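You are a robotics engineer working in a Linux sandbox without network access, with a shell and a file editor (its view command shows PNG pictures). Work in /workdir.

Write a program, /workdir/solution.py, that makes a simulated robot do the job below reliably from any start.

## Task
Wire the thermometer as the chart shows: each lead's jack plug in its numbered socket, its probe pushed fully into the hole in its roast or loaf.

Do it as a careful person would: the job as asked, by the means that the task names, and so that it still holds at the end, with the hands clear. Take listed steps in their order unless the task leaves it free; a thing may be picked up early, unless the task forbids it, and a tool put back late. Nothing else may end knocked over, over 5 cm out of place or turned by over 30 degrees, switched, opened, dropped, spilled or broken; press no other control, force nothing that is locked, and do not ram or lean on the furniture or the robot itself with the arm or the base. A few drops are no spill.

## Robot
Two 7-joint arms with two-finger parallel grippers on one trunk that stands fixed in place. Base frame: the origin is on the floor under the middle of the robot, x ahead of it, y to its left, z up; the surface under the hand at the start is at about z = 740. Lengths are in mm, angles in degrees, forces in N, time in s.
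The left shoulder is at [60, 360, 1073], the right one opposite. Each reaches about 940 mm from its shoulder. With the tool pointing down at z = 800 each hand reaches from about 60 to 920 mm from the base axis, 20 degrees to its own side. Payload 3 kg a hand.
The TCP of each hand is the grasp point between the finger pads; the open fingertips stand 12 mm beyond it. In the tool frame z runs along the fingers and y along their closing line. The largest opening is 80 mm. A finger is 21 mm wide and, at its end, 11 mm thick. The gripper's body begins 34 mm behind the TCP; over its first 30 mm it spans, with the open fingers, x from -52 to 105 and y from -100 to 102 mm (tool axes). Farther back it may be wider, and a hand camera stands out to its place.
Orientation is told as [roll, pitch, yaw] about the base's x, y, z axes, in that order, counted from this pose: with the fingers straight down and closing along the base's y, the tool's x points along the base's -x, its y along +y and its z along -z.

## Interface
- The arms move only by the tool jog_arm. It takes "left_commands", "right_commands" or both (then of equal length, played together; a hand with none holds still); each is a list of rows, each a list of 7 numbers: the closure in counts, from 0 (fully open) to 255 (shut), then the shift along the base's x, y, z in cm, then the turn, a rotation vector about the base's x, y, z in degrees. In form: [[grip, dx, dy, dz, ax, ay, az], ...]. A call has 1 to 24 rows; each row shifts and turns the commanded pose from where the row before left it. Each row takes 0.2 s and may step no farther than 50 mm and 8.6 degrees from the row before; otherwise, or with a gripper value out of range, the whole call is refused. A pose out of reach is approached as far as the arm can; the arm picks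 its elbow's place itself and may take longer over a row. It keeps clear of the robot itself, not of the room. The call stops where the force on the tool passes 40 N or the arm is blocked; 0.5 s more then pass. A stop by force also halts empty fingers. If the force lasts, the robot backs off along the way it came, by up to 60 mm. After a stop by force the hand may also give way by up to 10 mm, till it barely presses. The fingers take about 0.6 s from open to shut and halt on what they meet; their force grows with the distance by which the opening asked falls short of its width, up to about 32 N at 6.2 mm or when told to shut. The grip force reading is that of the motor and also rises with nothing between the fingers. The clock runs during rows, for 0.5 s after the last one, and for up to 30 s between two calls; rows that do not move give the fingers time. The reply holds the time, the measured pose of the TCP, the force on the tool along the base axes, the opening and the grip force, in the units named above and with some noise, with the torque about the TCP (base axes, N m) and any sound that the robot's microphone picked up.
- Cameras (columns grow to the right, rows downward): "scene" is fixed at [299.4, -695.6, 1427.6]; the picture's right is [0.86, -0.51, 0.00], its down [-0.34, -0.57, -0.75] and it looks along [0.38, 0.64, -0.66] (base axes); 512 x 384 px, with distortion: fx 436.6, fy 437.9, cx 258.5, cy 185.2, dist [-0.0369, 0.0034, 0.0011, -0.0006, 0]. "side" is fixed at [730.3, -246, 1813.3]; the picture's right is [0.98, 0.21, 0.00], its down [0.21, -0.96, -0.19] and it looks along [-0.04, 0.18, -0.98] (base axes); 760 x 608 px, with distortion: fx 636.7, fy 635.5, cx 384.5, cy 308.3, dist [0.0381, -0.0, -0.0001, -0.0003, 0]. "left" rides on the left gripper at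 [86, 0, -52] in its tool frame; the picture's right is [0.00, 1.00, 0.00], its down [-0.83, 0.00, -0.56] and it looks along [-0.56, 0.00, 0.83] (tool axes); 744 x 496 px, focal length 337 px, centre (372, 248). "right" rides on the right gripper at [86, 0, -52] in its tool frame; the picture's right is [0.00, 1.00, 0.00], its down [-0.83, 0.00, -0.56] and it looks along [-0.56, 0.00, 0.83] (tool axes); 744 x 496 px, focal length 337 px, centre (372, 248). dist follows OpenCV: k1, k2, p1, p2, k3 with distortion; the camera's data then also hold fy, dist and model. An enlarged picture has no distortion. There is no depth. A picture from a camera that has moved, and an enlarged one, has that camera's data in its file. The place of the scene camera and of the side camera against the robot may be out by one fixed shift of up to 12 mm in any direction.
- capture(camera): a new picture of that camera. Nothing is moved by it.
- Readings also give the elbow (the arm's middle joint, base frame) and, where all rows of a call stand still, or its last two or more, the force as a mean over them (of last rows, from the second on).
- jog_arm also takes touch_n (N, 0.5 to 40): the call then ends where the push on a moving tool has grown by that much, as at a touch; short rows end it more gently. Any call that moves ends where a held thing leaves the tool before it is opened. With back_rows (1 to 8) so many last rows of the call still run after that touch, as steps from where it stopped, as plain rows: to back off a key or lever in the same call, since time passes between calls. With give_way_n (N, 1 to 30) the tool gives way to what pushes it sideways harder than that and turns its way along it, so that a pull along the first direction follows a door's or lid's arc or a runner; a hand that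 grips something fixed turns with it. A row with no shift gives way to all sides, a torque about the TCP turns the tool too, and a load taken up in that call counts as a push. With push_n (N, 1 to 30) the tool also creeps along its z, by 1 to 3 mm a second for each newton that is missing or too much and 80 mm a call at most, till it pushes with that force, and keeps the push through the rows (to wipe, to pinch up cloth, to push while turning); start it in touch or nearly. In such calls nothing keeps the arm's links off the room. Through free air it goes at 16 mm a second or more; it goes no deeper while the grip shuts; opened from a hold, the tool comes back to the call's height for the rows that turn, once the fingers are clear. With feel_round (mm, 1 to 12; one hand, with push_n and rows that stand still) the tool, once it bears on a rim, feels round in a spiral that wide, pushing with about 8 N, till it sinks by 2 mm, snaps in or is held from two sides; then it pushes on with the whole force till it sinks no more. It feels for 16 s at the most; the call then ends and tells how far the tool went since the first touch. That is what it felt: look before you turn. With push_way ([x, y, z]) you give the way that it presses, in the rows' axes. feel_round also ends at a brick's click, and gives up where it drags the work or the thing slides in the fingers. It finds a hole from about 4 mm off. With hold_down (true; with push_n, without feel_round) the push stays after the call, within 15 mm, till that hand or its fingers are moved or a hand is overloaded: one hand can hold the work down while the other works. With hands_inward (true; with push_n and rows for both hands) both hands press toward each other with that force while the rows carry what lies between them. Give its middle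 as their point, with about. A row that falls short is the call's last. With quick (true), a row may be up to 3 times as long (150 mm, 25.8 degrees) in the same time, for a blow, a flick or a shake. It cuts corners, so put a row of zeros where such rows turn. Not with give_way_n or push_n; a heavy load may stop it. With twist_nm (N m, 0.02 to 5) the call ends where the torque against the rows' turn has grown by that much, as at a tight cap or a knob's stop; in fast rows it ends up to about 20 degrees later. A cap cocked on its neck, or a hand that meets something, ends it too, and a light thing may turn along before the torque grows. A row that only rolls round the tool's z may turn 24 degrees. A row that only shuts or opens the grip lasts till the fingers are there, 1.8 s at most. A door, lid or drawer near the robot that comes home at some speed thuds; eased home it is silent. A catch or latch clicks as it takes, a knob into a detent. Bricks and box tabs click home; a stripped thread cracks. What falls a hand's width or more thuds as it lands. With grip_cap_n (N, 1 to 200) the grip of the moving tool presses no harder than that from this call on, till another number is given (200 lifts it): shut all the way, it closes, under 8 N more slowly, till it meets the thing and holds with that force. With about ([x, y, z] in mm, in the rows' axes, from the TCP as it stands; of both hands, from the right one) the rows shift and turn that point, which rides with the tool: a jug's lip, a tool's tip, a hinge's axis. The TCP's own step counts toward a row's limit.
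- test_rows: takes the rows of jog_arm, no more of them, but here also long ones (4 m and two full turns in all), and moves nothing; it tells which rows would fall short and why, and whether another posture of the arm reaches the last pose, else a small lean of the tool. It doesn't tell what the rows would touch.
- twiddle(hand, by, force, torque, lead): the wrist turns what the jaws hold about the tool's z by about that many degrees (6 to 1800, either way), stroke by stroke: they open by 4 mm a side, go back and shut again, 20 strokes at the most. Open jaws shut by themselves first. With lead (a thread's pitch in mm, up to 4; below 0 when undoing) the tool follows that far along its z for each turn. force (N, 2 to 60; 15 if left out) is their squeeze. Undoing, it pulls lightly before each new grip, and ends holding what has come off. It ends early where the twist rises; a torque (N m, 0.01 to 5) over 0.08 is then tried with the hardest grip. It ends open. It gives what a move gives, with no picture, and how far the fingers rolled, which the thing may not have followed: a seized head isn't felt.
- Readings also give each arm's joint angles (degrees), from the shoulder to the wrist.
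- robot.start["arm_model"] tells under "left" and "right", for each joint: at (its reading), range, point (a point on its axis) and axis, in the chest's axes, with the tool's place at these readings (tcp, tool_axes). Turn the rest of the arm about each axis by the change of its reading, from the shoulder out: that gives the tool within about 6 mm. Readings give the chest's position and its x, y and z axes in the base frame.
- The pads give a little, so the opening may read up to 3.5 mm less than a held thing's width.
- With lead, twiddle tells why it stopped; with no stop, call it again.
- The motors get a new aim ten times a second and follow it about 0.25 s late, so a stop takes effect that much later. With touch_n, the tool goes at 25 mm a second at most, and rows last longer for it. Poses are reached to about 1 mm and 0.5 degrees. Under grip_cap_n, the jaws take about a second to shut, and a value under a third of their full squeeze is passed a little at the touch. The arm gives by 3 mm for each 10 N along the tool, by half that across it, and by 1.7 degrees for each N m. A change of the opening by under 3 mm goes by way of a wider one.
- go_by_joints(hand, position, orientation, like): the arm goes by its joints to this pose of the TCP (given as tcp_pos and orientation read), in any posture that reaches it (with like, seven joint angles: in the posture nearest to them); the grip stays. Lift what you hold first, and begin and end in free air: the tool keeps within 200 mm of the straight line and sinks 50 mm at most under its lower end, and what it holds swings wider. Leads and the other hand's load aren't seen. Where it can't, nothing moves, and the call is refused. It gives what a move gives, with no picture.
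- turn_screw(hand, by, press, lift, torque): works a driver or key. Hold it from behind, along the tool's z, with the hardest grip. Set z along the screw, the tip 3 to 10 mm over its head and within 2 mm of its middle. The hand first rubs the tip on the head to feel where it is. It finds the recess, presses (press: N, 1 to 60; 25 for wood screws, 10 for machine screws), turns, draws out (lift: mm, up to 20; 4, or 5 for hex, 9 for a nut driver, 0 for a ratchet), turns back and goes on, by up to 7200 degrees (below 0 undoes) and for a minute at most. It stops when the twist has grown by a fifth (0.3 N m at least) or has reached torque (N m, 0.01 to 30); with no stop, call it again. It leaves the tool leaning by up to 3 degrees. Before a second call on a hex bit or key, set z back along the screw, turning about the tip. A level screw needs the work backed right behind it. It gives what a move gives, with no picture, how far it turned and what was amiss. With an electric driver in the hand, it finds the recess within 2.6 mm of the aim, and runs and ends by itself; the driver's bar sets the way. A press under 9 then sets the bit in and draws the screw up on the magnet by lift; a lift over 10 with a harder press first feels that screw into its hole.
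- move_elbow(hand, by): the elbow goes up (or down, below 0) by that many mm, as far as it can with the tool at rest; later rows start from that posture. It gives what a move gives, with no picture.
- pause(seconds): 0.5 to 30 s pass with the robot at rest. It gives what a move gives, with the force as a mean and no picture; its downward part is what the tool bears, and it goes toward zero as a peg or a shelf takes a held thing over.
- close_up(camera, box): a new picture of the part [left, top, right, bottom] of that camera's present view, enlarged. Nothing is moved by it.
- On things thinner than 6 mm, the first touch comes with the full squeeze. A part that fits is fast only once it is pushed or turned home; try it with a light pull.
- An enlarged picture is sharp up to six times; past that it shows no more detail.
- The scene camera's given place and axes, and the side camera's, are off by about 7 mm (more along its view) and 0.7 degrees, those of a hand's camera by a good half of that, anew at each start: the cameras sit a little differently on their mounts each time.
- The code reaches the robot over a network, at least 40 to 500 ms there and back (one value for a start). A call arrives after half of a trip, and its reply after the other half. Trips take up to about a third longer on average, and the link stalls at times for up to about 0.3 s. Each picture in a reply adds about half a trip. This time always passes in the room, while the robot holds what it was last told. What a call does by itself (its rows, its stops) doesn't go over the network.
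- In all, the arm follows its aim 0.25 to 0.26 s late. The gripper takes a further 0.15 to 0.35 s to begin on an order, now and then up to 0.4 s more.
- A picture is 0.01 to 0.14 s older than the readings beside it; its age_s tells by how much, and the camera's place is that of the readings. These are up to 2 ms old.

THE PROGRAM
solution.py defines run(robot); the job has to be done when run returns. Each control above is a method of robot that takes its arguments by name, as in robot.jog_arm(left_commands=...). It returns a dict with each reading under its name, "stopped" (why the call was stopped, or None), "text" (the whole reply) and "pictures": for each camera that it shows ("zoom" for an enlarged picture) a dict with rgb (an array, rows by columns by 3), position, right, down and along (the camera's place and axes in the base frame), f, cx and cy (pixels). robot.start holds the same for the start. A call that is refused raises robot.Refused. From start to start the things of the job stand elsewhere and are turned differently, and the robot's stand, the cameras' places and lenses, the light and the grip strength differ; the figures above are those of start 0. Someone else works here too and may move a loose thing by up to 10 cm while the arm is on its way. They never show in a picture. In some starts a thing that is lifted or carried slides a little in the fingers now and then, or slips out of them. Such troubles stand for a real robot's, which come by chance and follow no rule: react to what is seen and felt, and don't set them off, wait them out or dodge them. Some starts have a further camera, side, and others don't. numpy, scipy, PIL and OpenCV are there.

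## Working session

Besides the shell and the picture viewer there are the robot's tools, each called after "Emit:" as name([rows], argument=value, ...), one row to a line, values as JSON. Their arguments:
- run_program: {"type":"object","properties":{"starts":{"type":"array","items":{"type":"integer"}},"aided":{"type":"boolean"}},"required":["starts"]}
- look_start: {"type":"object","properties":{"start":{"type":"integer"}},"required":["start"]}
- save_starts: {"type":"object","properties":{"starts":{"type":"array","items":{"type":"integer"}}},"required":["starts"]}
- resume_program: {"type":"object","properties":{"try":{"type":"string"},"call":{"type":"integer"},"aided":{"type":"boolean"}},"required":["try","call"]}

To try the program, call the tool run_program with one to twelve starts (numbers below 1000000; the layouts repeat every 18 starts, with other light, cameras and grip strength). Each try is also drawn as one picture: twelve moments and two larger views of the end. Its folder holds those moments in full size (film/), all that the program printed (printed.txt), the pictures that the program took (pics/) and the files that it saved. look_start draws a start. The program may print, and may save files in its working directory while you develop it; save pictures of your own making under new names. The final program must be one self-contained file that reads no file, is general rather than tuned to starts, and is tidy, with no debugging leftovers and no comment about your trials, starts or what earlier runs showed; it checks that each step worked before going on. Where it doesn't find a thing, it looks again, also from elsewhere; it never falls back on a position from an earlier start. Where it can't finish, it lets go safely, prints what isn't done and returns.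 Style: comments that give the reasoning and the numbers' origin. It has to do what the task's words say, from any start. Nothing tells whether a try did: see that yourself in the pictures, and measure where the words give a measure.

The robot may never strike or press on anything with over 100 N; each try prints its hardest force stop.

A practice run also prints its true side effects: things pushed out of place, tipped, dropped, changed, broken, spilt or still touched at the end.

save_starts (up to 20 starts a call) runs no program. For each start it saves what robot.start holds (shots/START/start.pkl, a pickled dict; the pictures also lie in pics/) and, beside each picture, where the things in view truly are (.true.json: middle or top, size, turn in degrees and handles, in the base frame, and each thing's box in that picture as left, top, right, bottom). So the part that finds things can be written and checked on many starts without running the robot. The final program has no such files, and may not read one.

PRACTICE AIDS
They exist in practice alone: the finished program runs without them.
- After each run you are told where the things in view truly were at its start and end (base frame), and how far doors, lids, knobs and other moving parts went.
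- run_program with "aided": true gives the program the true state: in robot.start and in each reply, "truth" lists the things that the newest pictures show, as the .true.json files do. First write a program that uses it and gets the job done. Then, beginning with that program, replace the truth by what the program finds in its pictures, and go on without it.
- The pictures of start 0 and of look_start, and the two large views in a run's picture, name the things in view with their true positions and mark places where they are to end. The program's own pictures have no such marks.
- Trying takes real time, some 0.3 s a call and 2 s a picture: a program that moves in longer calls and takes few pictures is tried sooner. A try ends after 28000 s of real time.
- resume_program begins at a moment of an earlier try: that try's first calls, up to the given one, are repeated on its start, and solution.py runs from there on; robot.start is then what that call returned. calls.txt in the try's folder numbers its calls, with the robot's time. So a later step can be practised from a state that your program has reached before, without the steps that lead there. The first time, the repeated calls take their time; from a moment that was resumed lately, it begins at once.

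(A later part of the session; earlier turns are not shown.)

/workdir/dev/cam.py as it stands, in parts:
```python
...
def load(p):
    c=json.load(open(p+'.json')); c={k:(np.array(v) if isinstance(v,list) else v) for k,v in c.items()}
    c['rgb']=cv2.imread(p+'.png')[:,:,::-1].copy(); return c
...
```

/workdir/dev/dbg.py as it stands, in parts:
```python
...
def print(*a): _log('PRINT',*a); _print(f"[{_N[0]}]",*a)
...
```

View /workdir/runs/045_start107/film.png

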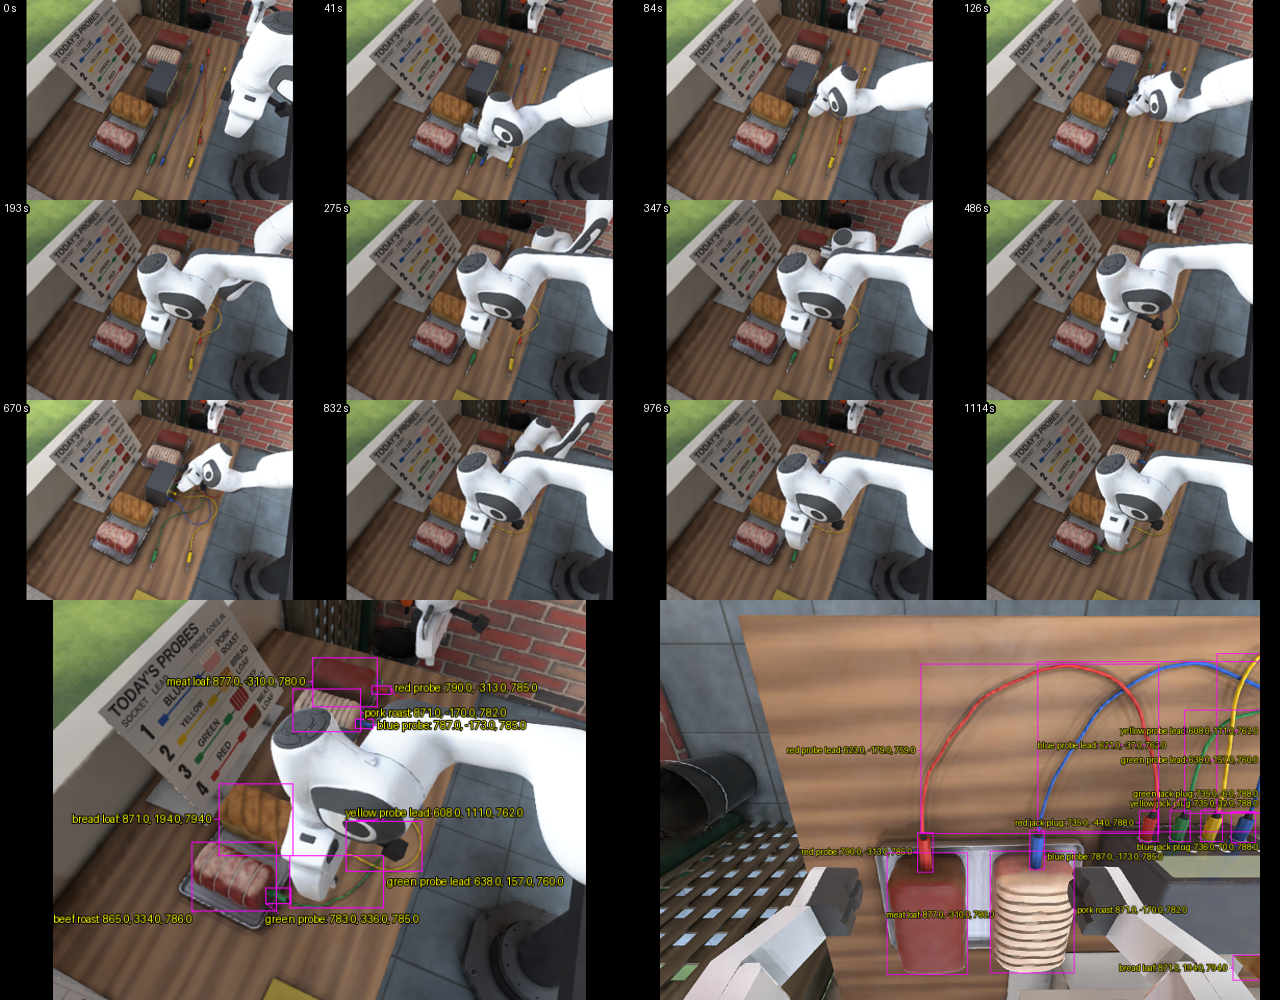

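Emit:
run_program(starts=[112,113,114,115,116,117,124,142,160,125,143,121], aided=false)

```text
start 112: the program ran to its end; ended at 1200 s after 549 calls; force stops 0; side effects: none; picture: runs/046_start112/film.png
truly, at the start (base frame, mm): blue probe lead middle [671.0, 29.0, 743.0]; blue jack plug middle [635.0, 296.0, 746.0], turned -79.0 degrees; blue probe middle [680.0, -267.0, 747.0], turned 1.0 degrees; yellow probe lead middle [574.0, 184.0, 742.0]; yellow jack plug middle [547.0, -86.0, 746.0], turned 176.0 degrees; yellow probe middle [605.0, 478.0, 747.0], turned -7.0 degrees; green probe lead middle [651.0, 129.0, 742.0]; green jack plug middle [664.0, -141.0, 746.0], turned -178.0 degrees; green probe middle [649.0, 425.0, 747.0], turned 2.0 degrees; red probe lead middle [645.0, 175.0, 743.0]; red jack plug middle [709.0, 437.0, 746.0], turned 173.0 degrees; red probe middle [612.0, -113.0, 747.0], turned 7.0 degrees; grey thermometer middle [804.0, 108.0, 804.0], turned -92.0 degrees; bread loaf middle [856.0, 307.0, 794.0], turned -86.0 degrees; beef roast middle [839.0, 446.0, 786.0], turned -86.0 degrees; meat loaf middle [822.0, -230.0, 780.0], turned -97.0 degrees
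truly, at the end (base frame, mm): blue probe lead middle [674.0, 7.0, 756.0]; blue jack plug middle [746.0, 167.0, 788.0], turned 76.0 degrees; blue probe middle [752.0, -81.0, 785.0], turned -97.0 degrees; yellow probe lead middle [614.0, 190.0, 759.0]; yellow jack plug middle [744.0, 129.0, 788.0], turned -128.0 degrees; yellow probe middle [775.0, 301.0, 785.0], turned -85.0 degrees; green probe lead middle [638.0, 242.0, 759.0]; green jack plug middle [743.0, 91.0, 788.0], turned -103.0 degrees; green probe middle [759.0, 440.0, 785.0], turned -86.0 degrees; red probe lead middle [628.0, -30.0, 759.0]; red jack plug middle [742.0, 53.0, 788.0], turned -63.0 degrees; red probe middle [737.0, -220.0, 785.0], turned 83.0 degrees; meat loaf middle [823.0, -230.0, 780.0], turned -97.0 degrees; beef roast middle [841.0, 446.0, 786.0], turned -86.0 degrees; pork roast middle [836.0, -91.0, 782.0], turned -96.0 degrees; bread loaf middle [865.0, 307.0, 794.0], turned -86.0 degrees
All four leads are wired.

start 113: the program ran to its end; ended at 931 s after 502 calls; force stops 0; side effects: none; picture: runs/046_start113/film.png
truly, at the start (base frame, mm): blue probe lead middle [625.0, 55.0, 742.0]; blue jack plug middle [622.0, 325.0, 746.0], turned -177.0 degrees; blue probe middle [633.0, -241.0, 747.0], turned 0.0 degrees; yellow probe lead middle [548.0, -2.0, 742.0]; yellow jack plug middle [532.0, -273.0, 746.0], turned 178.0 degrees; yellow probe middle [567.0, 293.0, 747.0], turned -5.0 degrees; green probe lead middle [664.0, 52.0, 742.0]; green jack plug middle [665.0, -219.0, 746.0], turned -178.0 degrees; green probe middle [663.0, 348.0, 747.0], turned -1.0 degrees; red probe lead middle [635.0, -75.0, 743.0]; red jack plug middle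 [618.0, 196.0, 746.0], turned -89.0 degrees; red probe middle [648.0, -371.0, 747.0], turned 2.0 degrees; pork roast middle [820.0, -183.0, 782.0], turned -87.0 degrees; meat loaf middle [831.0, -322.0, 780.0], turned -87.0 degrees; grey thermometer middle [813.0, 10.0, 804.0], turned -90.0 degrees; roasting tin middle [827.0, -252.0, 749.0], turned -87.0 degrees
truly, at the end (base frame, mm): blue probe lead middle [651.0, -17.0, 755.0]; blue jack plug middle [752.0, 66.0, 788.0], turned -90.0 degrees; blue probe middle [736.0, -188.0, 785.0], turned 93.0 degrees; yellow probe lead middle [627.0, 96.0, 756.0]; yellow jack plug middle [752.0, 28.0, 788.0], turned 124.0 degrees; yellow probe middle [791.0, 208.0, 785.0], turned -81.0 degrees; green probe lead middle [690.0, 136.0, 757.0]; green jack plug middle [753.0, -10.0, 788.0], turned 71.0 degrees; green probe middle [764.0, 345.0, 785.0], turned -82.0 degrees; red probe lead middle [658.0, -131.0, 760.0]; red jack plug middle [753.0, -48.0, 788.0], turned -88.0 degrees; red probe middle [746.0, -327.0, 785.0], turned -87.0 degrees; pork roast middle [821.0, -183.0, 782.0], turned -87.0 degrees; meat loaf middle [833.0, -322.0, 780.0], turned -87.0 degrees; beef roast middle [845.0, 357.0, 786.0], turned -82.0 degrees; roasting tin middle [828.0, -252.0, 749.0], turned -87.0 degrees
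All four leads are wired.

start 114: the program ran to its end; ended at 858 s after 467 calls; force stops 0; side effects: none; picture: runs/046_start114/film.png
truly, at the start (base frame, mm): blue probe lead middle [643.0, -60.0, 743.0]; blue jack plug middle [633.0, 210.0, 746.0], turned -177.0 degrees; blue probe middle [670.0, -353.0, 747.0], turned 3.0 degrees; yellow probe lead middle [608.0, 82.0, 742.0]; yellow jack plug middle [624.0, -189.0, 746.0], turned -174.0 degrees; yellow probe middle [592.0, 377.0, 747.0], turned 2.0 degrees; green probe lead middle [646.0, -19.0, 742.0]; green jack plug middle [634.0, -287.0, 746.0], turned -176.0 degrees; green probe middle [672.0, 274.0, 747.0], turned -6.0 degrees; red probe lead middle [583.0, -84.0, 742.0]; red jack plug middle [579.0, 187.0, 746.0], turned -177.0 degrees; red probe middle [587.0, -380.0, 747.0], turned 0.0 degrees; bread loaf middle [853.0, 199.0, 794.0], turned -85.0 degrees; beef roast middle [834.0, 338.0, 786.0], turned -85.0 degrees; grey thermometer middle [815.0, 8.0, 804.0], turned -91.0 degrees; roasting tin middle [845.0, 269.0, 749.0], turned -85.0 degrees
truly, at the end (base frame, mm): blue probe lead middle [667.0, -47.0, 759.0]; blue jack plug middle [755.0, 67.0, 788.0], turned 24.0 degrees; blue probe middle [747.0, -177.0, 785.0], turned -88.0 degrees; yellow probe lead middle [612.0, 95.0, 760.0]; yellow jack plug middle [754.0, 29.0, 788.0], turned -108.0 degrees; yellow probe middle [767.0, 194.0, 785.0], turned -85.0 degrees; green probe lead middle [648.0, 133.0, 762.0]; green jack plug middle [753.0, -9.0, 788.0], turned 94.0 degrees; green probe middle [753.0, 332.0, 785.0], turned 95.0 degrees; red probe lead middle [616.0, -170.0, 759.0]; red jack plug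 middle [754.0, -47.0, 788.0], turned -89.0 degrees; red probe middle [753.0, -317.0, 785.0], turned -87.0 degrees; beef roast middle [835.0, 339.0, 786.0], turned -85.0 degrees; meat loaf middle [840.0, -313.0, 780.0], turned -87.0 degrees; pork roast middle [831.0, -173.0, 782.0], turned -88.0 degrees; bread loaf middle [857.0, 200.0, 794.0], turned -86.0 degrees
All four leads are wired.

start 115: the program ran to its end; ended at 1235 s after 661 calls; force stops 0; side effects: none; picture: runs/046_start115/film.png
truly, at the start (base frame, mm): blue probe lead middle [623.0, 105.0, 742.0]; blue jack plug middle [606.0, 374.0, 746.0], turned -172.0 degrees; blue probe middle [650.0, -189.0, 747.0], turned 3.0 degrees; yellow probe lead middle [542.0, 108.0, 742.0]; yellow jack plug middle [547.0, -163.0, 746.0], turned -177.0 degrees; yellow probe middle [536.0, 404.0, 747.0], turned 0.0 degrees; green probe lead middle [680.0, 108.0, 742.0]; green jack plug middle [683.0, -163.0, 746.0], turned -178.0 degrees; green probe middle [677.0, 404.0, 747.0], turned 0.0 degrees; red probe lead middle [632.0, 20.0, 743.0]; red jack plug middle [660.0, 282.0, 746.0], turned -163.0 degrees; red probe middle [589.0, -271.0, 747.0], turned -10.0 degrees; bread loaf middle [826.0, 207.0, 794.0], turned -90.0 degrees; pork roast middle [823.0, -176.0, 782.0], turned -85.0 degrees; beef roast middle [820.0, 347.0, 786.0], turned -90.0 degrees; meat loaf middle [838.0, -316.0, 780.0], turned -85.0 degrees
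truly, at the end (base frame, mm): blue probe lead middle [635.0, -28.0, 756.0]; blue jack plug middle [753.0, 66.0, 788.0], turned 91.0 degrees; blue probe middle [739.0, -184.0, 785.0], turned 95.0 degrees; yellow probe lead middle [607.0, 81.0, 759.0]; yellow jack plug middle [754.0, 28.0, 788.0], turned -92.0 degrees; yellow probe middle [738.0, 208.0, 785.0], turned -88.0 degrees; green probe lead middle [649.0, 142.0, 760.0]; green jack plug middle [754.0, -10.0, 788.0], turned 64.0 degrees; green probe middle [739.0, 348.0, 785.0], turned 89.0 degrees; red probe lead middle [642.0, -138.0, 763.0]; red jack plug middle [753.0, -48.0, 788.0], turned -90.0 degrees; red probe middle [754.0, -324.0, 785.0], turned -85.0 degrees; beef roast middle [821.0, 347.0, 786.0], turned -91.0 degrees; bread loaf middle [827.0, 207.0, 794.0], turned -91.0 degrees; meat loaf middle [841.0, -315.0, 780.0], turned -85.0 degrees; pork roast middle [824.0, -176.0, 782.0], turned -85.0 degrees
green plug: the fingers closed to 12.6 mm
green plug: it is no longer in the fingers
All four leads are wired.

start 116: the program ran to its end; ended at 856 s after 469 calls; force stops 0; side effects: none; picture: runs/046_start116/film.png
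truly, at the start (base frame, mm): blue probe lead middle [647.0, 11.0, 742.0]; blue jack plug middle [650.0, 282.0, 746.0], turned -179.0 degrees; blue probe middle [645.0, -285.0, 747.0], turned -1.0 degrees; yellow probe lead middle [549.0, 6.0, 742.0]; yellow jack plug middle [547.0, -265.0, 746.0], turned 180.0 degrees; yellow probe middle [553.0, 302.0, 747.0], turned -1.0 degrees; green probe lead middle [686.0, -111.0, 742.0]; green jack plug middle [696.0, -382.0, 746.0], turned -176.0 degrees; green probe middle [676.0, 185.0, 747.0], turned 1.0 degrees; red probe lead middle [571.0, -135.0, 742.0]; red jack plug middle [540.0, 134.0, 746.0], turned -85.0 degrees; red probe middle [603.0, -429.0, 747.0], turned 5.0 degrees; pork roast middle [849.0, -227.0, 782.0], turned -84.0 degrees; meat loaf middle [866.0, -365.0, 780.0], turned -84.0 degrees; roasting tin middle [859.0, -296.0, 749.0], turned -84.0 degrees; grey thermometer middle [826.0, -36.0, 804.0], turned -85.0 degrees
truly, at the end (base frame, mm): blue probe lead middle [642.0, -75.0, 762.0]; blue jack plug middle [760.0, 16.0, 788.0], turned 93.0 degrees; blue probe middle [766.0, -236.0, 785.0], turned -84.0 degrees; yellow probe lead middle [631.0, 23.0, 759.0]; yellow jack plug middle [764.0, -22.0, 788.0], turned -87.0 degrees; yellow probe middle [760.0, 157.0, 785.0], turned 73.0 degrees; green probe lead middle [668.0, 102.0, 758.0]; green jack plug middle [766.0, -60.0, 788.0], turned 111.0 degrees; green probe middle [767.0, 299.0, 785.0], turned 85.0 degrees; red probe lead middle [655.0, -206.0, 759.0]; red jack plug middle [770.0, -97.0, 788.0], turned -85.0 degrees; red probe middle [780.0, -375.0, 785.0], turned -132.0 degrees; beef roast middle [848.0, 292.0, 786.0], turned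 -95.0 degrees; bread loaf middle [851.0, 151.0, 794.0], turned -94.0 degrees; pork roast middle [850.0, -226.0, 782.0], turned -84.0 degrees; meat loaf middle [867.0, -365.0, 780.0], turned -84.0 degrees
All four leads are wired.

start 117: the program ran to its end; ended at 1056 s after 522 calls; force stops 0; side effects: none; picture: runs/046_start117/film.png
truly, at the start (base frame, mm): blue probe lead middle [645.0, -9.0, 742.0]; blue jack plug middle [645.0, 255.0, 746.0], turned -167.0 degrees; blue probe middle [648.0, -300.0, 747.0], turned 4.0 degrees; yellow probe lead middle [629.0, 43.0, 743.0]; yellow jack plug middle [665.0, -223.0, 746.0], turned -179.0 degrees; yellow probe middle [632.0, 333.0, 747.0], turned -15.0 degrees; green probe lead middle [694.0, 65.0, 742.0]; green jack plug middle [693.0, -206.0, 746.0], turned -179.0 degrees; green probe middle [697.0, 361.0, 747.0], turned -1.0 degrees; red probe lead middle [558.0, -18.0, 742.0]; red jack plug middle [534.0, 252.0, 746.0], turned -173.0 degrees; red probe middle [584.0, -313.0, 747.0], turned 4.0 degrees; bread loaf middle [844.0, 209.0, 794.0], turned -88.0 degrees; beef roast middle [831.0, 349.0, 786.0], turned -88.0 degrees
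truly, at the end (base frame, mm): blue probe lead middle [697.0, -17.0, 761.0]; blue jack plug middle [760.0, 63.0, 788.0], turned -90.0 degrees; blue probe middle [773.0, -183.0, 785.0], turned 84.0 degrees; yellow probe lead middle [673.0, 35.0, 765.0]; yellow jack plug middle [766.0, 26.0, 788.0], turned -79.0 degrees; yellow probe middle [756.0, 205.0, 785.0], turned -87.0 degrees; green probe lead middle [666.0, 127.0, 762.0]; green jack plug middle [776.0, -11.0, 788.0], turned -78.0 degrees; green probe middle [750.0, 345.0, 785.0], turned -88.0 degrees; red probe lead middle [651.0, -138.0, 759.0]; red jack plug middle [783.0, -48.0, 788.0], turned -77.0 degrees; red probe middle [758.0, -322.0, 785.0], turned -97.0 degrees; beef roast middle [832.0, 348.0, 786.0], turned -88.0 degrees; bread loaf middle [846.0, 209.0, 794.0], turned -88.0 degrees; meat loaf middle [845.0, -332.0, 780.0], turned -96.0 degrees; pork roast middle [858.0, -193.0, 782.0], turned -96.0 degrees
All four leads are wired.

start 124: the program ran to its end; ended at 1237 s after 538 calls; force stops 0; side effects: none; picture: runs/046_start124/film.png
truly, at the start (base frame, mm): blue probe lead middle [639.0, 97.0, 742.0]; blue jack plug middle [656.0, 366.0, 746.0], turned -180.0 degrees; blue probe middle [537.0, -166.0, 751.0], turned 4.0 degrees; yellow probe lead middle [544.0, 35.0, 742.0]; yellow jack plug middle [536.0, -236.0, 746.0], turned 171.0 degrees; yellow probe middle [554.0, 331.0, 747.0], turned -2.0 degrees; green probe lead middle [701.0, -2.0, 742.0]; green jack plug middle [700.0, -273.0, 746.0], turned -179.0 degrees; green probe middle [703.0, 294.0, 747.0], turned -1.0 degrees; red probe lead middle [648.0, -125.0, 742.0]; red jack plug middle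 [678.0, 144.0, 746.0], turned 176.0 degrees; red probe middle [616.0, -419.0, 747.0], turned -7.0 degrees; bread loaf middle [850.0, 213.0, 794.0], turned -85.0 degrees; grey thermometer middle [783.0, 20.0, 804.0], turned -94.0 degrees; beef roast middle [831.0, 352.0, 786.0], turned -85.0 degrees; roasting tin middle [842.0, 282.0, 749.0], turned -85.0 degrees
truly, at the end (base frame, mm): blue probe lead middle [597.0, -34.0, 759.0]; blue jack plug middle [726.0, 81.0, 788.0], turned -92.0 degrees; blue probe middle [751.0, -171.0, 785.0], turned 87.0 degrees; yellow probe lead middle [606.0, 80.0, 760.0]; yellow jack plug middle [722.0, 43.0, 788.0], turned 136.0 degrees; yellow probe middle [763.0, 206.0, 785.0], turned -85.0 degrees; green probe lead middle [658.0, 137.0, 759.0]; green jack plug middle [720.0, 5.0, 788.0], turned 79.0 degrees; green probe middle [750.0, 345.0, 785.0], turned 95.0 degrees; red probe lead middle [605.0, -139.0, 758.0]; red jack plug middle [719.0, -33.0, 788.0], turned 43.0 degrees; red probe middle [743.0, -311.0, 785.0], turned -94.0 degrees; beef roast middle [832.0, 352.0, 786.0], turned -85.0 degrees; meat loaf middle [831.0, -316.0, 780.0], turned -93.0 degrees; pork roast middle [837.0, -176.0, 782.0], turned -93.0 degrees; bread loaf middle [852.0, 213.0, 794.0], turned -85.0 degrees
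All four leads are wired.

start 142: the program ran to its end; ended at 1037 s after 518 calls; force stops 0; side effects: none; picture: runs/046_start142/film.png
truly, at the start (base frame, mm): blue probe lead middle [639.0, 97.0, 742.0]; blue jack plug middle [656.0, 366.0, 746.0], turned -180.0 degrees; blue probe middle [537.0, -166.0, 751.0], turned 4.0 degrees; yellow probe lead middle [544.0, 35.0, 742.0]; yellow jack plug middle [536.0, -236.0, 746.0], turned 171.0 degrees; yellow probe middle [554.0, 331.0, 747.0], turned -2.0 degrees; green probe lead middle [701.0, -2.0, 742.0]; green jack plug middle [700.0, -273.0, 746.0], turned -179.0 degrees; green probe middle [703.0, 294.0, 747.0], turned -1.0 degrees; red probe lead middle [648.0, -125.0, 742.0]; red jack plug middle [678.0, 144.0, 746.0], turned 176.0 degrees; red probe middle [616.0, -419.0, 747.0], turned -7.0 degrees; grey thermometer middle [783.0, 20.0, 804.0], turned -94.0 degrees; bread loaf middle [850.0, 213.0, 794.0], turned -85.0 degrees; beef roast middle [831.0, 352.0, 786.0], turned -85.0 degrees; roasting tin middle [842.0, 282.0, 749.0], turned -85.0 degrees
truly, at the end (base frame, mm): blue probe lead middle [600.0, -23.0, 761.0]; blue jack plug middle [726.0, 81.0, 788.0], turned -39.0 degrees; blue probe middle [752.0, -171.0, 785.0], turned -93.0 degrees; yellow probe lead middle [605.0, 88.0, 760.0]; yellow jack plug middle [724.0, 43.0, 788.0], turned 169.0 degrees; yellow probe middle [766.0, 207.0, 785.0], turned -85.0 degrees; green probe lead middle [662.0, 128.0, 758.0]; green jack plug middle [721.0, 5.0, 788.0], turned -105.0 degrees; green probe middle [751.0, 345.0, 785.0], turned -85.0 degrees; red probe lead middle [640.0, -136.0, 759.0]; red jack plug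 middle [720.0, -33.0, 788.0], turned 88.0 degrees; red probe middle [744.0, -311.0, 785.0], turned -93.0 degrees; beef roast middle [832.0, 352.0, 786.0], turned -85.0 degrees; meat loaf middle [831.0, -316.0, 780.0], turned -93.0 degrees; pork roast middle [837.0, -176.0, 782.0], turned -93.0 degrees; bread loaf middle [855.0, 214.0, 794.0], turned -85.0 degrees
All four leads are wired.

start 160: the program ran to its end; ended at 1155 s after 574 calls; force stops 0; side effects: none; picture: runs/046_start160/film.png
truly, at the start (base frame, mm): blue probe lead middle [639.0, 97.0, 742.0]; blue jack plug middle [656.0, 366.0, 746.0], turned -180.0 degrees; blue probe middle [537.0, -166.0, 751.0], turned 4.0 degrees; yellow probe lead middle [544.0, 35.0, 742.0]; yellow jack plug middle [536.0, -236.0, 746.0], turned 171.0 degrees; yellow probe middle [554.0, 331.0, 747.0], turned -2.0 degrees; green probe lead middle [701.0, -2.0, 742.0]; green jack plug middle [700.0, -273.0, 746.0], turned -179.0 degrees; green probe middle [703.0, 294.0, 747.0], turned -1.0 degrees; red probe lead middle [648.0, -125.0, 742.0]; red jack plug middle [678.0, 145.0, 746.0], turned 176.0 degrees; red probe middle [616.0, -419.0, 747.0], turned -7.0 degrees; pork roast middle [836.0, -176.0, 782.0], turned -93.0 degrees; grey thermometer middle [783.0, 21.0, 804.0], turned -94.0 degrees; meat loaf middle [831.0, -316.0, 780.0], turned -93.0 degrees; roasting tin middle [835.0, -246.0, 749.0], turned -93.0 degrees
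truly, at the end (base frame, mm): blue probe lead middle [630.0, -3.0, 764.0]; blue jack plug middle [725.0, 81.0, 788.0], turned -95.0 degrees; blue probe middle [753.0, -171.0, 785.0], turned 86.0 degrees; yellow probe lead middle [610.0, 81.0, 758.0]; yellow jack plug middle [723.0, 43.0, 788.0], turned -131.0 degrees; yellow probe middle [764.0, 205.0, 785.0], turned -84.0 degrees; green probe lead middle [645.0, 135.0, 764.0]; green jack plug middle [721.0, 5.0, 788.0], turned -93.0 degrees; green probe middle [751.0, 346.0, 785.0], turned -72.0 degrees; red probe lead middle [609.0, -150.0, 757.0]; red jack plug middle [718.0, -33.0, 788.0], turned 79.0 degrees; red probe middle [745.0, -311.0, 785.0], turned -111.0 degrees; beef roast middle [832.0, 352.0, 786.0], turned -85.0 degrees; meat loaf middle [831.0, -316.0, 780.0], turned -93.0 degrees; pork roast middle [837.0, -176.0, 782.0], turned -93.0 degrees; bread loaf middle [853.0, 213.0, 794.0], turned -85.0 degrees
red plug: the hand met something on its way down
All four leads are wired.

start 125: the program ran to its end; ended at 1014 s after 539 calls; force stops 0; side effects: none; picture: runs/046_start125/film.png
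truly, at the start (base frame, mm): blue probe lead middle [649.0, 70.0, 742.0]; blue jack plug middle [655.0, 341.0, 746.0], turned 180.0 degrees; blue probe middle [663.0, -225.0, 747.0], turned 8.0 degrees; yellow probe lead middle [550.0, 20.0, 743.0]; yellow jack plug middle [544.0, -251.0, 746.0], turned 180.0 degrees; yellow probe middle [544.0, 316.0, 747.0], turned -1.0 degrees; green probe lead middle [710.0, 69.0, 742.0]; green jack plug middle [725.0, -202.0, 746.0], turned -175.0 degrees; green probe middle [695.0, 364.0, 747.0], turned 2.0 degrees; red probe lead middle [600.0, -70.0, 742.0]; red jack plug middle [539.0, 194.0, 746.0], turned -167.0 degrees; red probe middle [666.0, -359.0, 747.0], turned 12.0 degrees; bread loaf middle [867.0, 193.0, 794.0], turned -92.0 degrees; grey thermometer middle [797.0, 13.0, 804.0], turned -90.0 degrees; beef roast middle [864.0, 334.0, 786.0], turned -92.0 degrees; roasting tin middle [867.0, 263.0, 749.0], turned -92.0 degrees
truly, at the end (base frame, mm): blue probe lead middle [630.0, -51.0, 774.0]; blue jack plug middle [734.0, 69.0, 788.0], turned 60.0 degrees; blue probe middle [788.0, -172.0, 785.0], turned -89.0 degrees; yellow probe lead middle [640.0, 47.0, 767.0]; yellow jack plug middle [736.0, 31.0, 788.0], turned -90.0 degrees; yellow probe middle [780.0, 196.0, 785.0], turned -91.0 degrees; green probe lead middle [641.0, 156.0, 758.0]; green jack plug middle [735.0, -7.0, 788.0], turned -172.0 degrees; green probe middle [784.0, 336.0, 785.0], turned -90.0 degrees; red probe lead middle [651.0, -136.0, 765.0]; red jack plug middle [737.0, -44.0, 788.0], turned 91.0 degrees; red probe middle [791.0, -313.0, 785.0], turned -88.0 degrees; beef roast middle [866.0, 334.0, 786.0], turned -92.0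 degrees; bread loaf middle [870.0, 194.0, 794.0], turned -92.0 degrees; meat loaf middle [878.0, -310.0, 780.0], turned -88.0 degrees; pork roast middle [872.0, -170.0, 782.0], turned -89.0 degrees
All four leads are wired.

start 143: the program ran to its end; ended at 1053 s after 514 calls; force stops 0; side effects: none; picture: runs/046_start143/film.png
truly, at the start (base frame, mm): blue probe lead middle [649.0, 70.0, 742.0]; blue jack plug middle [655.0, 341.0, 746.0], turned 180.0 degrees; blue probe middle [663.0, -225.0, 747.0], turned 8.0 degrees; yellow probe lead middle [550.0, 20.0, 743.0]; yellow jack plug middle [544.0, -251.0, 746.0], turned 180.0 degrees; yellow probe middle [544.0, 316.0, 747.0], turned -1.0 degrees; green probe lead middle [710.0, 69.0, 742.0]; green jack plug middle [725.0, -202.0, 746.0], turned -175.0 degrees; green probe middle [695.0, 364.0, 747.0], turned 2.0 degrees; red probe lead middle [600.0, -70.0, 742.0]; red jack plug middle [539.0, 194.0, 746.0], turned -167.0 degrees; red probe middle [666.0, -359.0, 747.0], turned 12.0 degrees; bread loaf middle [867.0, 193.0, 794.0], turned -92.0 degrees; beef roast middle [864.0, 334.0, 786.0], turned -92.0 degrees; grey thermometer middle [797.0, 13.0, 804.0], turned -90.0 degrees; roasting tin middle [867.0, 263.0, 749.0], turned -92.0 degrees
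truly, at the end (base frame, mm): blue probe lead middle [628.0, -50.0, 773.0]; blue jack plug middle [734.0, 69.0, 788.0], turned 63.0 degrees; blue probe middle [786.0, -172.0, 785.0], turned -89.0 degrees; yellow probe lead middle [639.0, 48.0, 766.0]; yellow jack plug middle [736.0, 31.0, 788.0], turned -90.0 degrees; yellow probe middle [779.0, 196.0, 785.0], turned -91.0 degrees; green probe lead middle [640.0, 155.0, 760.0]; green jack plug middle [735.0, -7.0, 788.0], turned 105.0 degrees; green probe middle [783.0, 336.0, 785.0], turned -92.0 degrees; red probe lead middle [649.0, -136.0, 764.0]; red jack plug middle [736.0, -45.0, 788.0], turned 91.0 degrees; red probe middle [790.0, -313.0, 785.0], turned -89.0 degrees; beef roast middle [865.0, 334.0, 786.0], turned -92.0 degrees; bread loaf middle [869.0, 194.0, 794.0], turned -92.0 degrees; meat loaf middle [877.0, -310.0, 780.0], turned -88.0 degrees; pork roast middle [871.0, -170.0, 782.0], turned -88.0 degrees
All four leads are wired.

start 121: the program ran to its end; ended at 942 s after 505 calls; force stops 1, the hardest at 40 N; side effects: none; picture: runs/046_start121/film.png
truly, at the start (base frame, mm): blue probe lead middle [652.0, -31.0, 743.0]; blue jack plug middle [661.0, 238.0, 746.0], turned -90.0 degrees; blue probe middle [662.0, -325.0, 747.0], turned -1.0 degrees; yellow probe lead middle [559.0, -2.0, 742.0]; yellow jack plug middle [558.0, -273.0, 746.0], turned -179.0 degrees; yellow probe middle [562.0, 294.0, 747.0], turned -1.0 degrees; green probe lead middle [659.0, 44.0, 743.0]; green jack plug middle [676.0, -225.0, 746.0], turned -174.0 degrees; green probe middle [647.0, 338.0, 747.0], turned 0.0 degrees; red probe lead middle [585.0, -102.0, 742.0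]; red jack plug middle [611.0, 168.0, 746.0], turned 176.0 degrees; red probe middle [556.0, -397.0, 747.0], turned -6.0 degrees; beef roast middle [825.0, 338.0, 786.0], turned -81.0 degrees; bread loaf middle [853.0, 201.0, 794.0], turned -81.0 degrees; pork roast middle [848.0, -182.0, 782.0], turned -94.0 degrees; meat loaf middle [840.0, -322.0, 780.0], turned -94.0 degrees
truly, at the end (base frame, mm): blue probe lead middle [631.0, -43.0, 758.0]; blue jack plug middle [764.0, 66.0, 788.0], turned 80.0 degrees; blue probe middle [764.0, -175.0, 785.0], turned -94.0 degrees; yellow probe lead middle [616.0, 82.0, 760.0]; yellow jack plug middle [763.0, 28.0, 788.0], turned 137.0 degrees; yellow probe middle [767.0, 189.0, 785.0], turned -81.0 degrees; green probe lead middle [645.0, 120.0, 759.0]; green jack plug middle [763.0, -10.0, 788.0], turned -88.0 degrees; green probe middle [743.0, 325.0, 785.0], turned -46.0 degrees; red probe lead middle [628.0, -148.0, 760.0]; red jack plug middle [763.0, -48.0, 788.0], turned 64.0 degrees; red probe middle [754.0, -315.0, 785.0], turned -95.0 degrees; beef roast middle [825.0, 338.0, 786.0], turned -81.0 degrees; meat loaf middle [841.0, -321.0, 780.0], turned -94.0 degrees; bread loaf middle [856.0, 202.0, 794.0], turned -82.0 degrees; pork roast middle [849.0, -182.0, 782.0], turned -94.0 degrees
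All four leads are wired.
```

```bash
cd /workdir && ls shots/9 shots/9/pics 2>/dev/null | head -30; python3 - <<'E'
import json,glob
for s in (9,17,16,4):
    seen={}
    for f in glob.glob(f'shots/{s}/**/*.true.json',recursive=True)+glob.glob(f'shots/{s+18}/**/*.true.json',recursive=True):
        d=json.load(open(f))
        items=d if isinstance(d,list) else d.get('things',d)
        for t in items:
            if isinstance(t,dict) and 'thermometer' in t.get('name',''):
                seen[t['name']]={k:v for k,v in t.items() if k!='box'}
    print(s,seen)
E
cat runs/046_start117/printed.txt; cat runs/046_start115/printed.txt; grep -n -i "stop\|force" runs/046_start121/calls.txt | head
```

```text
shots/9:
pics
start.pkl

shots/9/pics:
000_left.json
000_left.png
000_left.true.json
000_right.json
000_right.png
000_right.true.json
000_scene.json
000_scene.png
000_scene.true.json
000_side.json
000_side.png
000_side.true.json
9 {'grey thermometer': {'name': 'grey thermometer', 'centre': [831.0, 20.0, 804.0], 'size': [170.0, 100.0, 128.0], 'yaw': -78.0, 'tilt': 0, 'foot_top_z': [740.0, 868.0]}}
17 {'grey thermometer': {'name': 'grey thermometer', 'centre': [797.0, 13.0, 804.0], 'size': [170.0, 100.0, 128.0], 'yaw': -90.0, 'tilt': 0, 'foot_top_z': [740.0, 868.0]}}
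16 {}
4 {'grey thermometer': {'name': 'grey thermometer', 'centre': [804.0, 108.0, 804.0], 'size': [170.0, 100.0, 128.0], 'yaw': -92.0, 'tilt': 0, 'foot_top_z': [740.0, 868.0]}}
All four leads are wired.
green plug: the fingers closed to 12.6 mm
green plug: it is no longer in the fingers
All four leads are wired.
```

View /workdir/runs/046_start117/film.png

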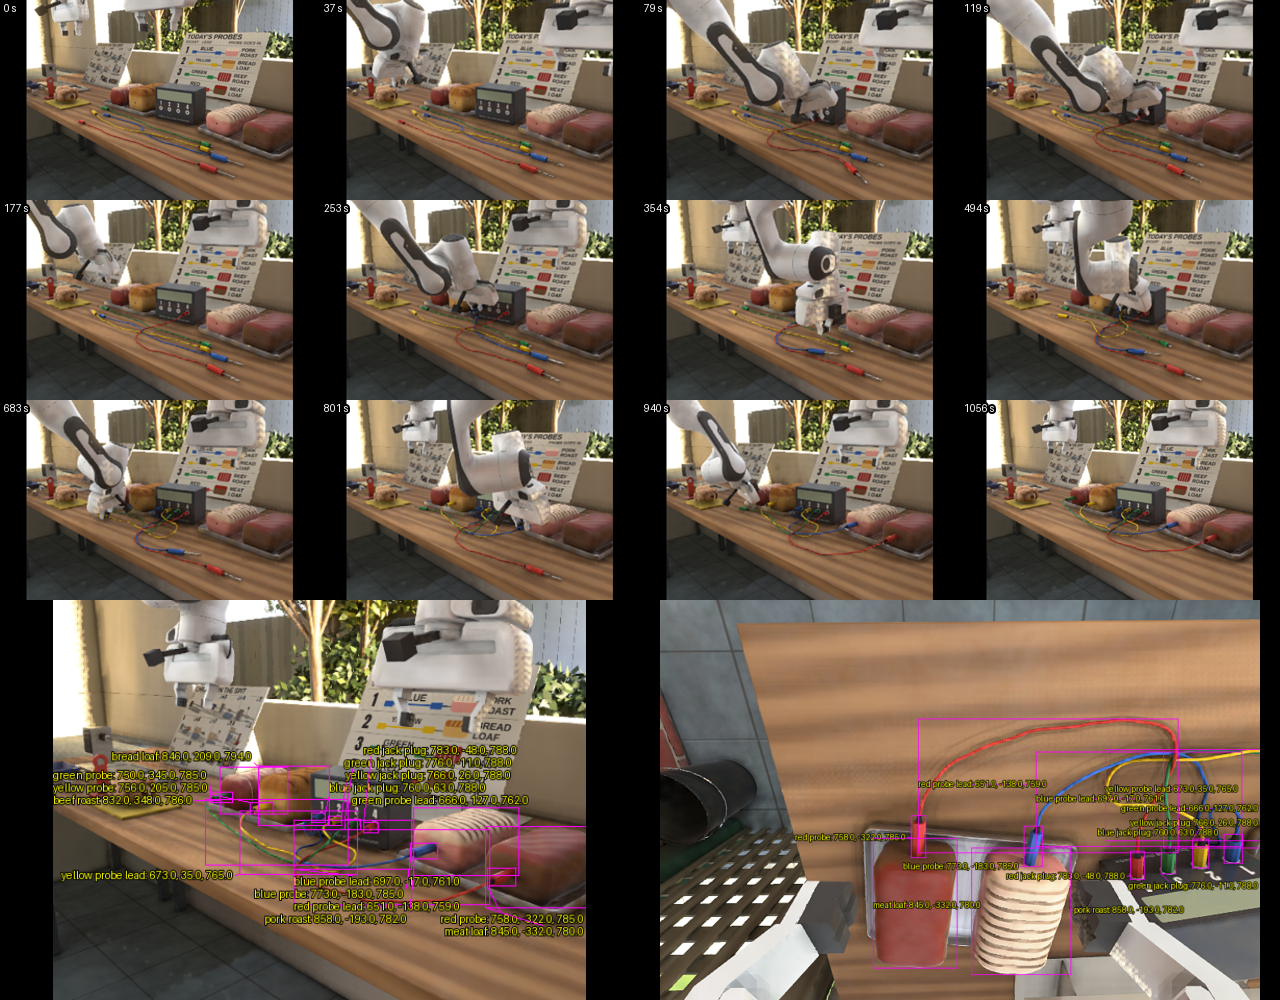

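View /workdir/runs/046_start115/film.png

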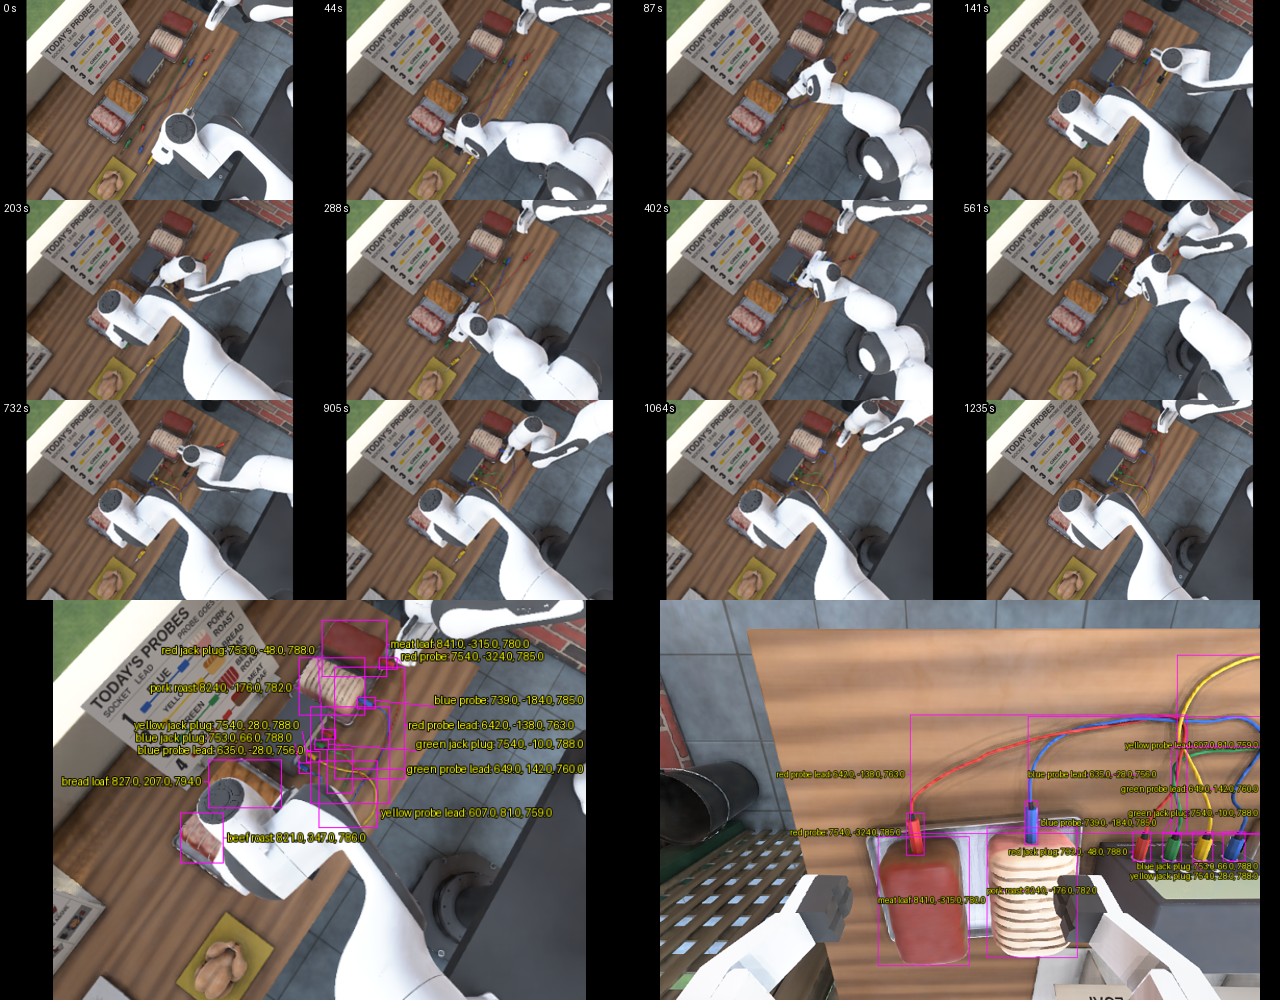

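```bash
cd /workdir && python3 - <<'E'
import json,glob,numpy as np
size={}
therm={}
for s in range(36):
    for f in glob.glob(f'shots/{s}/pics/*.true.json'):
        d=json.load(open(f))
        items=d if isinstance(d,list) else d.get('things',d)
        for t in items:
            if isinstance(t,dict) and 'size' in t:
                size.setdefault(t['name'],t['size'])
                if 'thermometer' in t['name']: therm[s%18]=(t['centre'],t['yaw'])
for k in ('pork roast','bread loaf','beef roast','meat loaf','blue probe','blue jack plug','grey thermometer'): print(k,size.get(k))
therm.setdefault(16,([783,20,804],-94))
R={112:[(746,167),(744,129),(743,91),(742,53)],113:[(752,66),(752,28),(753,-10),(753,-48)],114:[(755,67),(754,29),(753,-9),(754,-47)],
115:[(753,66),(754,28),(754,-10),(753,-48)],116:[(760,16),(764,-22),(766,-60),(770,-97)],117:[(760,63),(766,26),(776,-11),(783,-48)],
124:[(726,81),(722,43),(720,5),(719,-33)],142:[(726,81),(724,43),(721,5),(720,-33)],160:[(725,81),(723,43),(721,5),(718,-33)],
125:[(734,69),(736,31),(735,-7),(737,-44)],143:[(734,69),(736,31),(735,-7),(736,-45)],121:[(764,66),(763,28),(763,-10),(763,-48)]}
for s,p in R.items():
    if s%18 not in therm: print(s,'no thermometer pose'); continue
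    c,y=therm[s%18]; a=np.radians(y+90); n=np.array([np.cos(a),np.sin(a)]); t=np.array([-n[1],n[0]])
    q=np.array(p)-c[:2]
    print(s,'out',np.round(-q@n,1),'along',np.round(q@t,1))
E
head -3 runs/046_start121/calls.txt | cut -c1-250; grep -n -i "halt\|block\|N \|passed" runs/046_start121/calls.txt | cut -c1-200 | head
```

```text
pork roast [110.0, 165.0, 77.0]
bread loaf [101.0, 175.0, 101.0]
beef roast [98.0, 160.0, 85.0]
meat loaf [102.0, 170.0, 73.0]
blue probe [14.0, 14.0, 100.0]
blue jack plug [12.0, 12.0, 50.0]
grey thermometer [170.0, 100.0, 128.0]
112 out [60.  60.7 60.4 60. ] along [ 56.9  18.9 -19.1 -57.1]
113 out [61. 61. 60. 60.] along [ 56.  18. -20. -58.]
114 out [61.  61.4 61.7 60. ] along [ 57.9  19.9 -18.1 -56.1]
115 out [60. 59. 59. 60.] along [ 56.  18. -20. -58.]
116 out [61.2 60.5 61.9 61.1] along [ 57.6  19.4 -18.7 -55.9]
117 out [60.5 62.3 60.2 61.1] along [ 56.8  19.4 -18.9 -56.5]
124 out [61.1 62.5 61.8 60.1] along [ 56.9  18.7 -19.4 -57.3]
142 out [61.1 60.5 60.8 59.1] along [ 56.9  18.8 -19.3 -57.3]
160 out [62.1 61.5 60.8 61.1] along [ 56.8  18.8 -19.3 -57.4]
125 out [63. 61. 62. 60.] along [ 56.  18. -20. -57.]
143 out [63. 61. 62. 61.] along [ 56.  18. -20. -58.]
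121 no thermometer pose
1 1.9 s jog_arm
2 2.0 s close_up
3 4.5 s jog_arm
```

View /workdir/runs/046_start121/film.png

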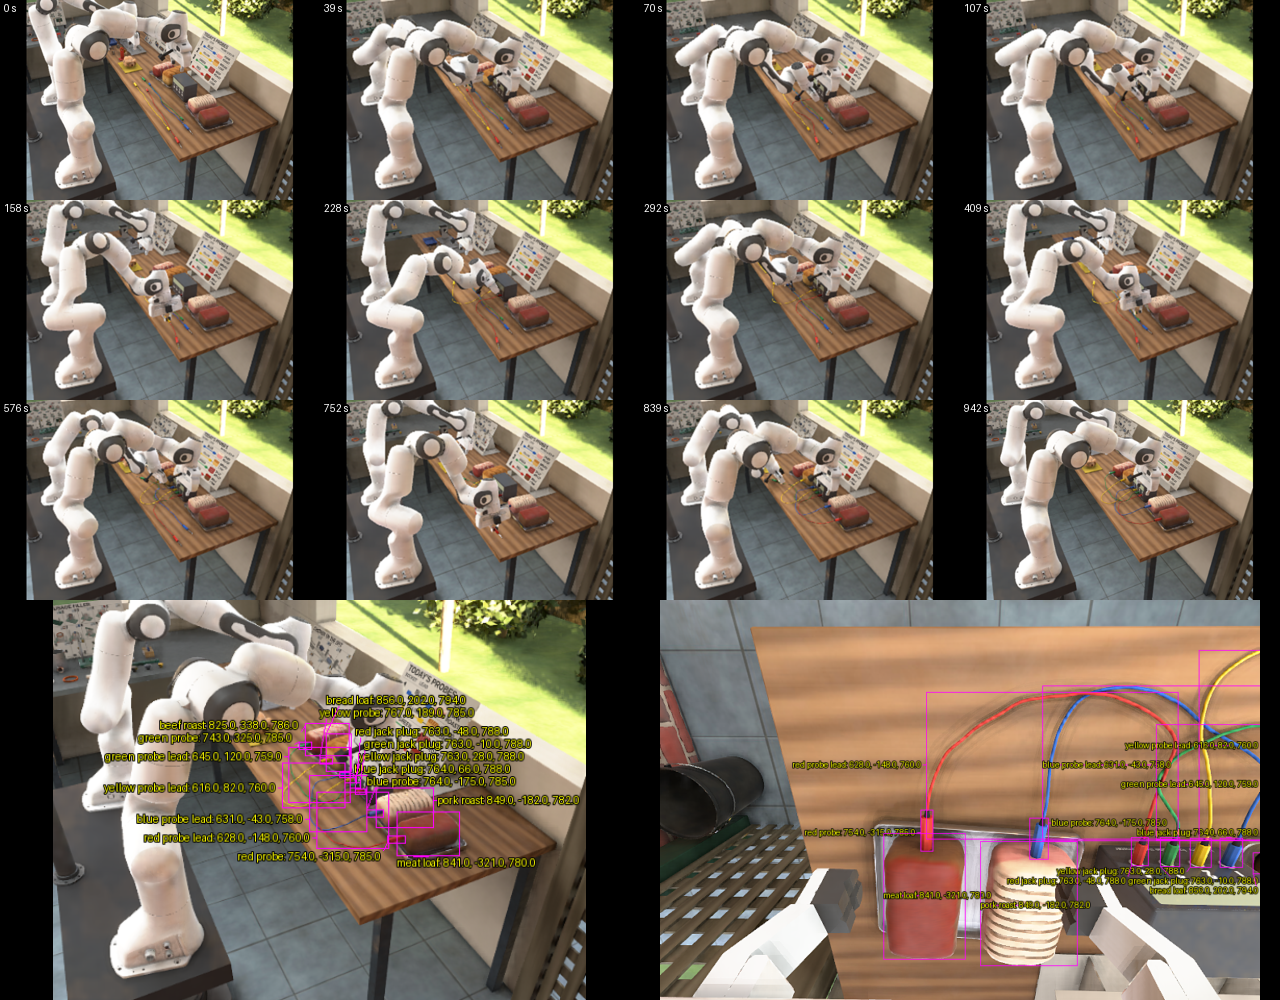

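```bash
cd /workdir && wc -l dev/src/* && grep -n -i "snap\|click\|proud\|home" solution.py | head -60
```

```text
  162 dev/src/a_geom.py
   56 dev/src/b_calib.py
  234 dev/src/c_fix.py
  318 dev/src/d_ends.py
  117 dev/src/e_robot.py
  508 dev/src/f_skills.py
  130 dev/src/g_layout.py
  355 dev/src/h_job.py
 1880 total
659:    def __init__(self, views, blocks, homes):
660:        """`homes` are the ends that should be seated; `seated` keeps those that are."""
662:        self.seated = [end for end in homes if any(self.shows_seated(view, end) for view in views)]
1123:    home its `stride`, the grip's `pinch` and the `slack` by which the work may retreat; and
1216:        """How far the hand has to lean back about the pads to push the end home before its
1240:        """Push on in strides, to the depth `goal` at most; whether the snap was heard."""
1242:        while "snap" not in hand.heard and self.depth() < goal and shoves < 3:
1245:            if "snap" not in hand.heard:
1251:        return "snap" in hand.heard
1254:        """An end that is canted by 3 degrees or more jams short of home.  Rocked about the mouth
1259:    def push_home(self):
1276:            raise Trouble("it did not snap home")
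1306:                    self.push_home()
1323:    pinch = 200         # the snap takes 6 to 8 N, and the pads bear only 0.7 N for each N of grip
1545:        self.snapped = set()                # ends that were heard going home
1667:    def at_home(self, colour, shape):
1688:                            [self.at_home(*key) for key in self.snapped])
1698:        self.unseen = self.snapped - self.seated - {end.key for end in loose}
1710:        anchor = next((e for e in layout.loose if e.key == other), self.at_home(*other))
1806:                home = holding_pose(held, target, -end.shape.point - 8, roll)
1807:                path = from_above(tcp, tool) + self.carry_path((tcp, tool), held, target, roll) + [home]
1841:        self.snapped.add(end.key)
1878:            print(f"The {colour} {shape.name} snapped home, but does not show in its place now")
```

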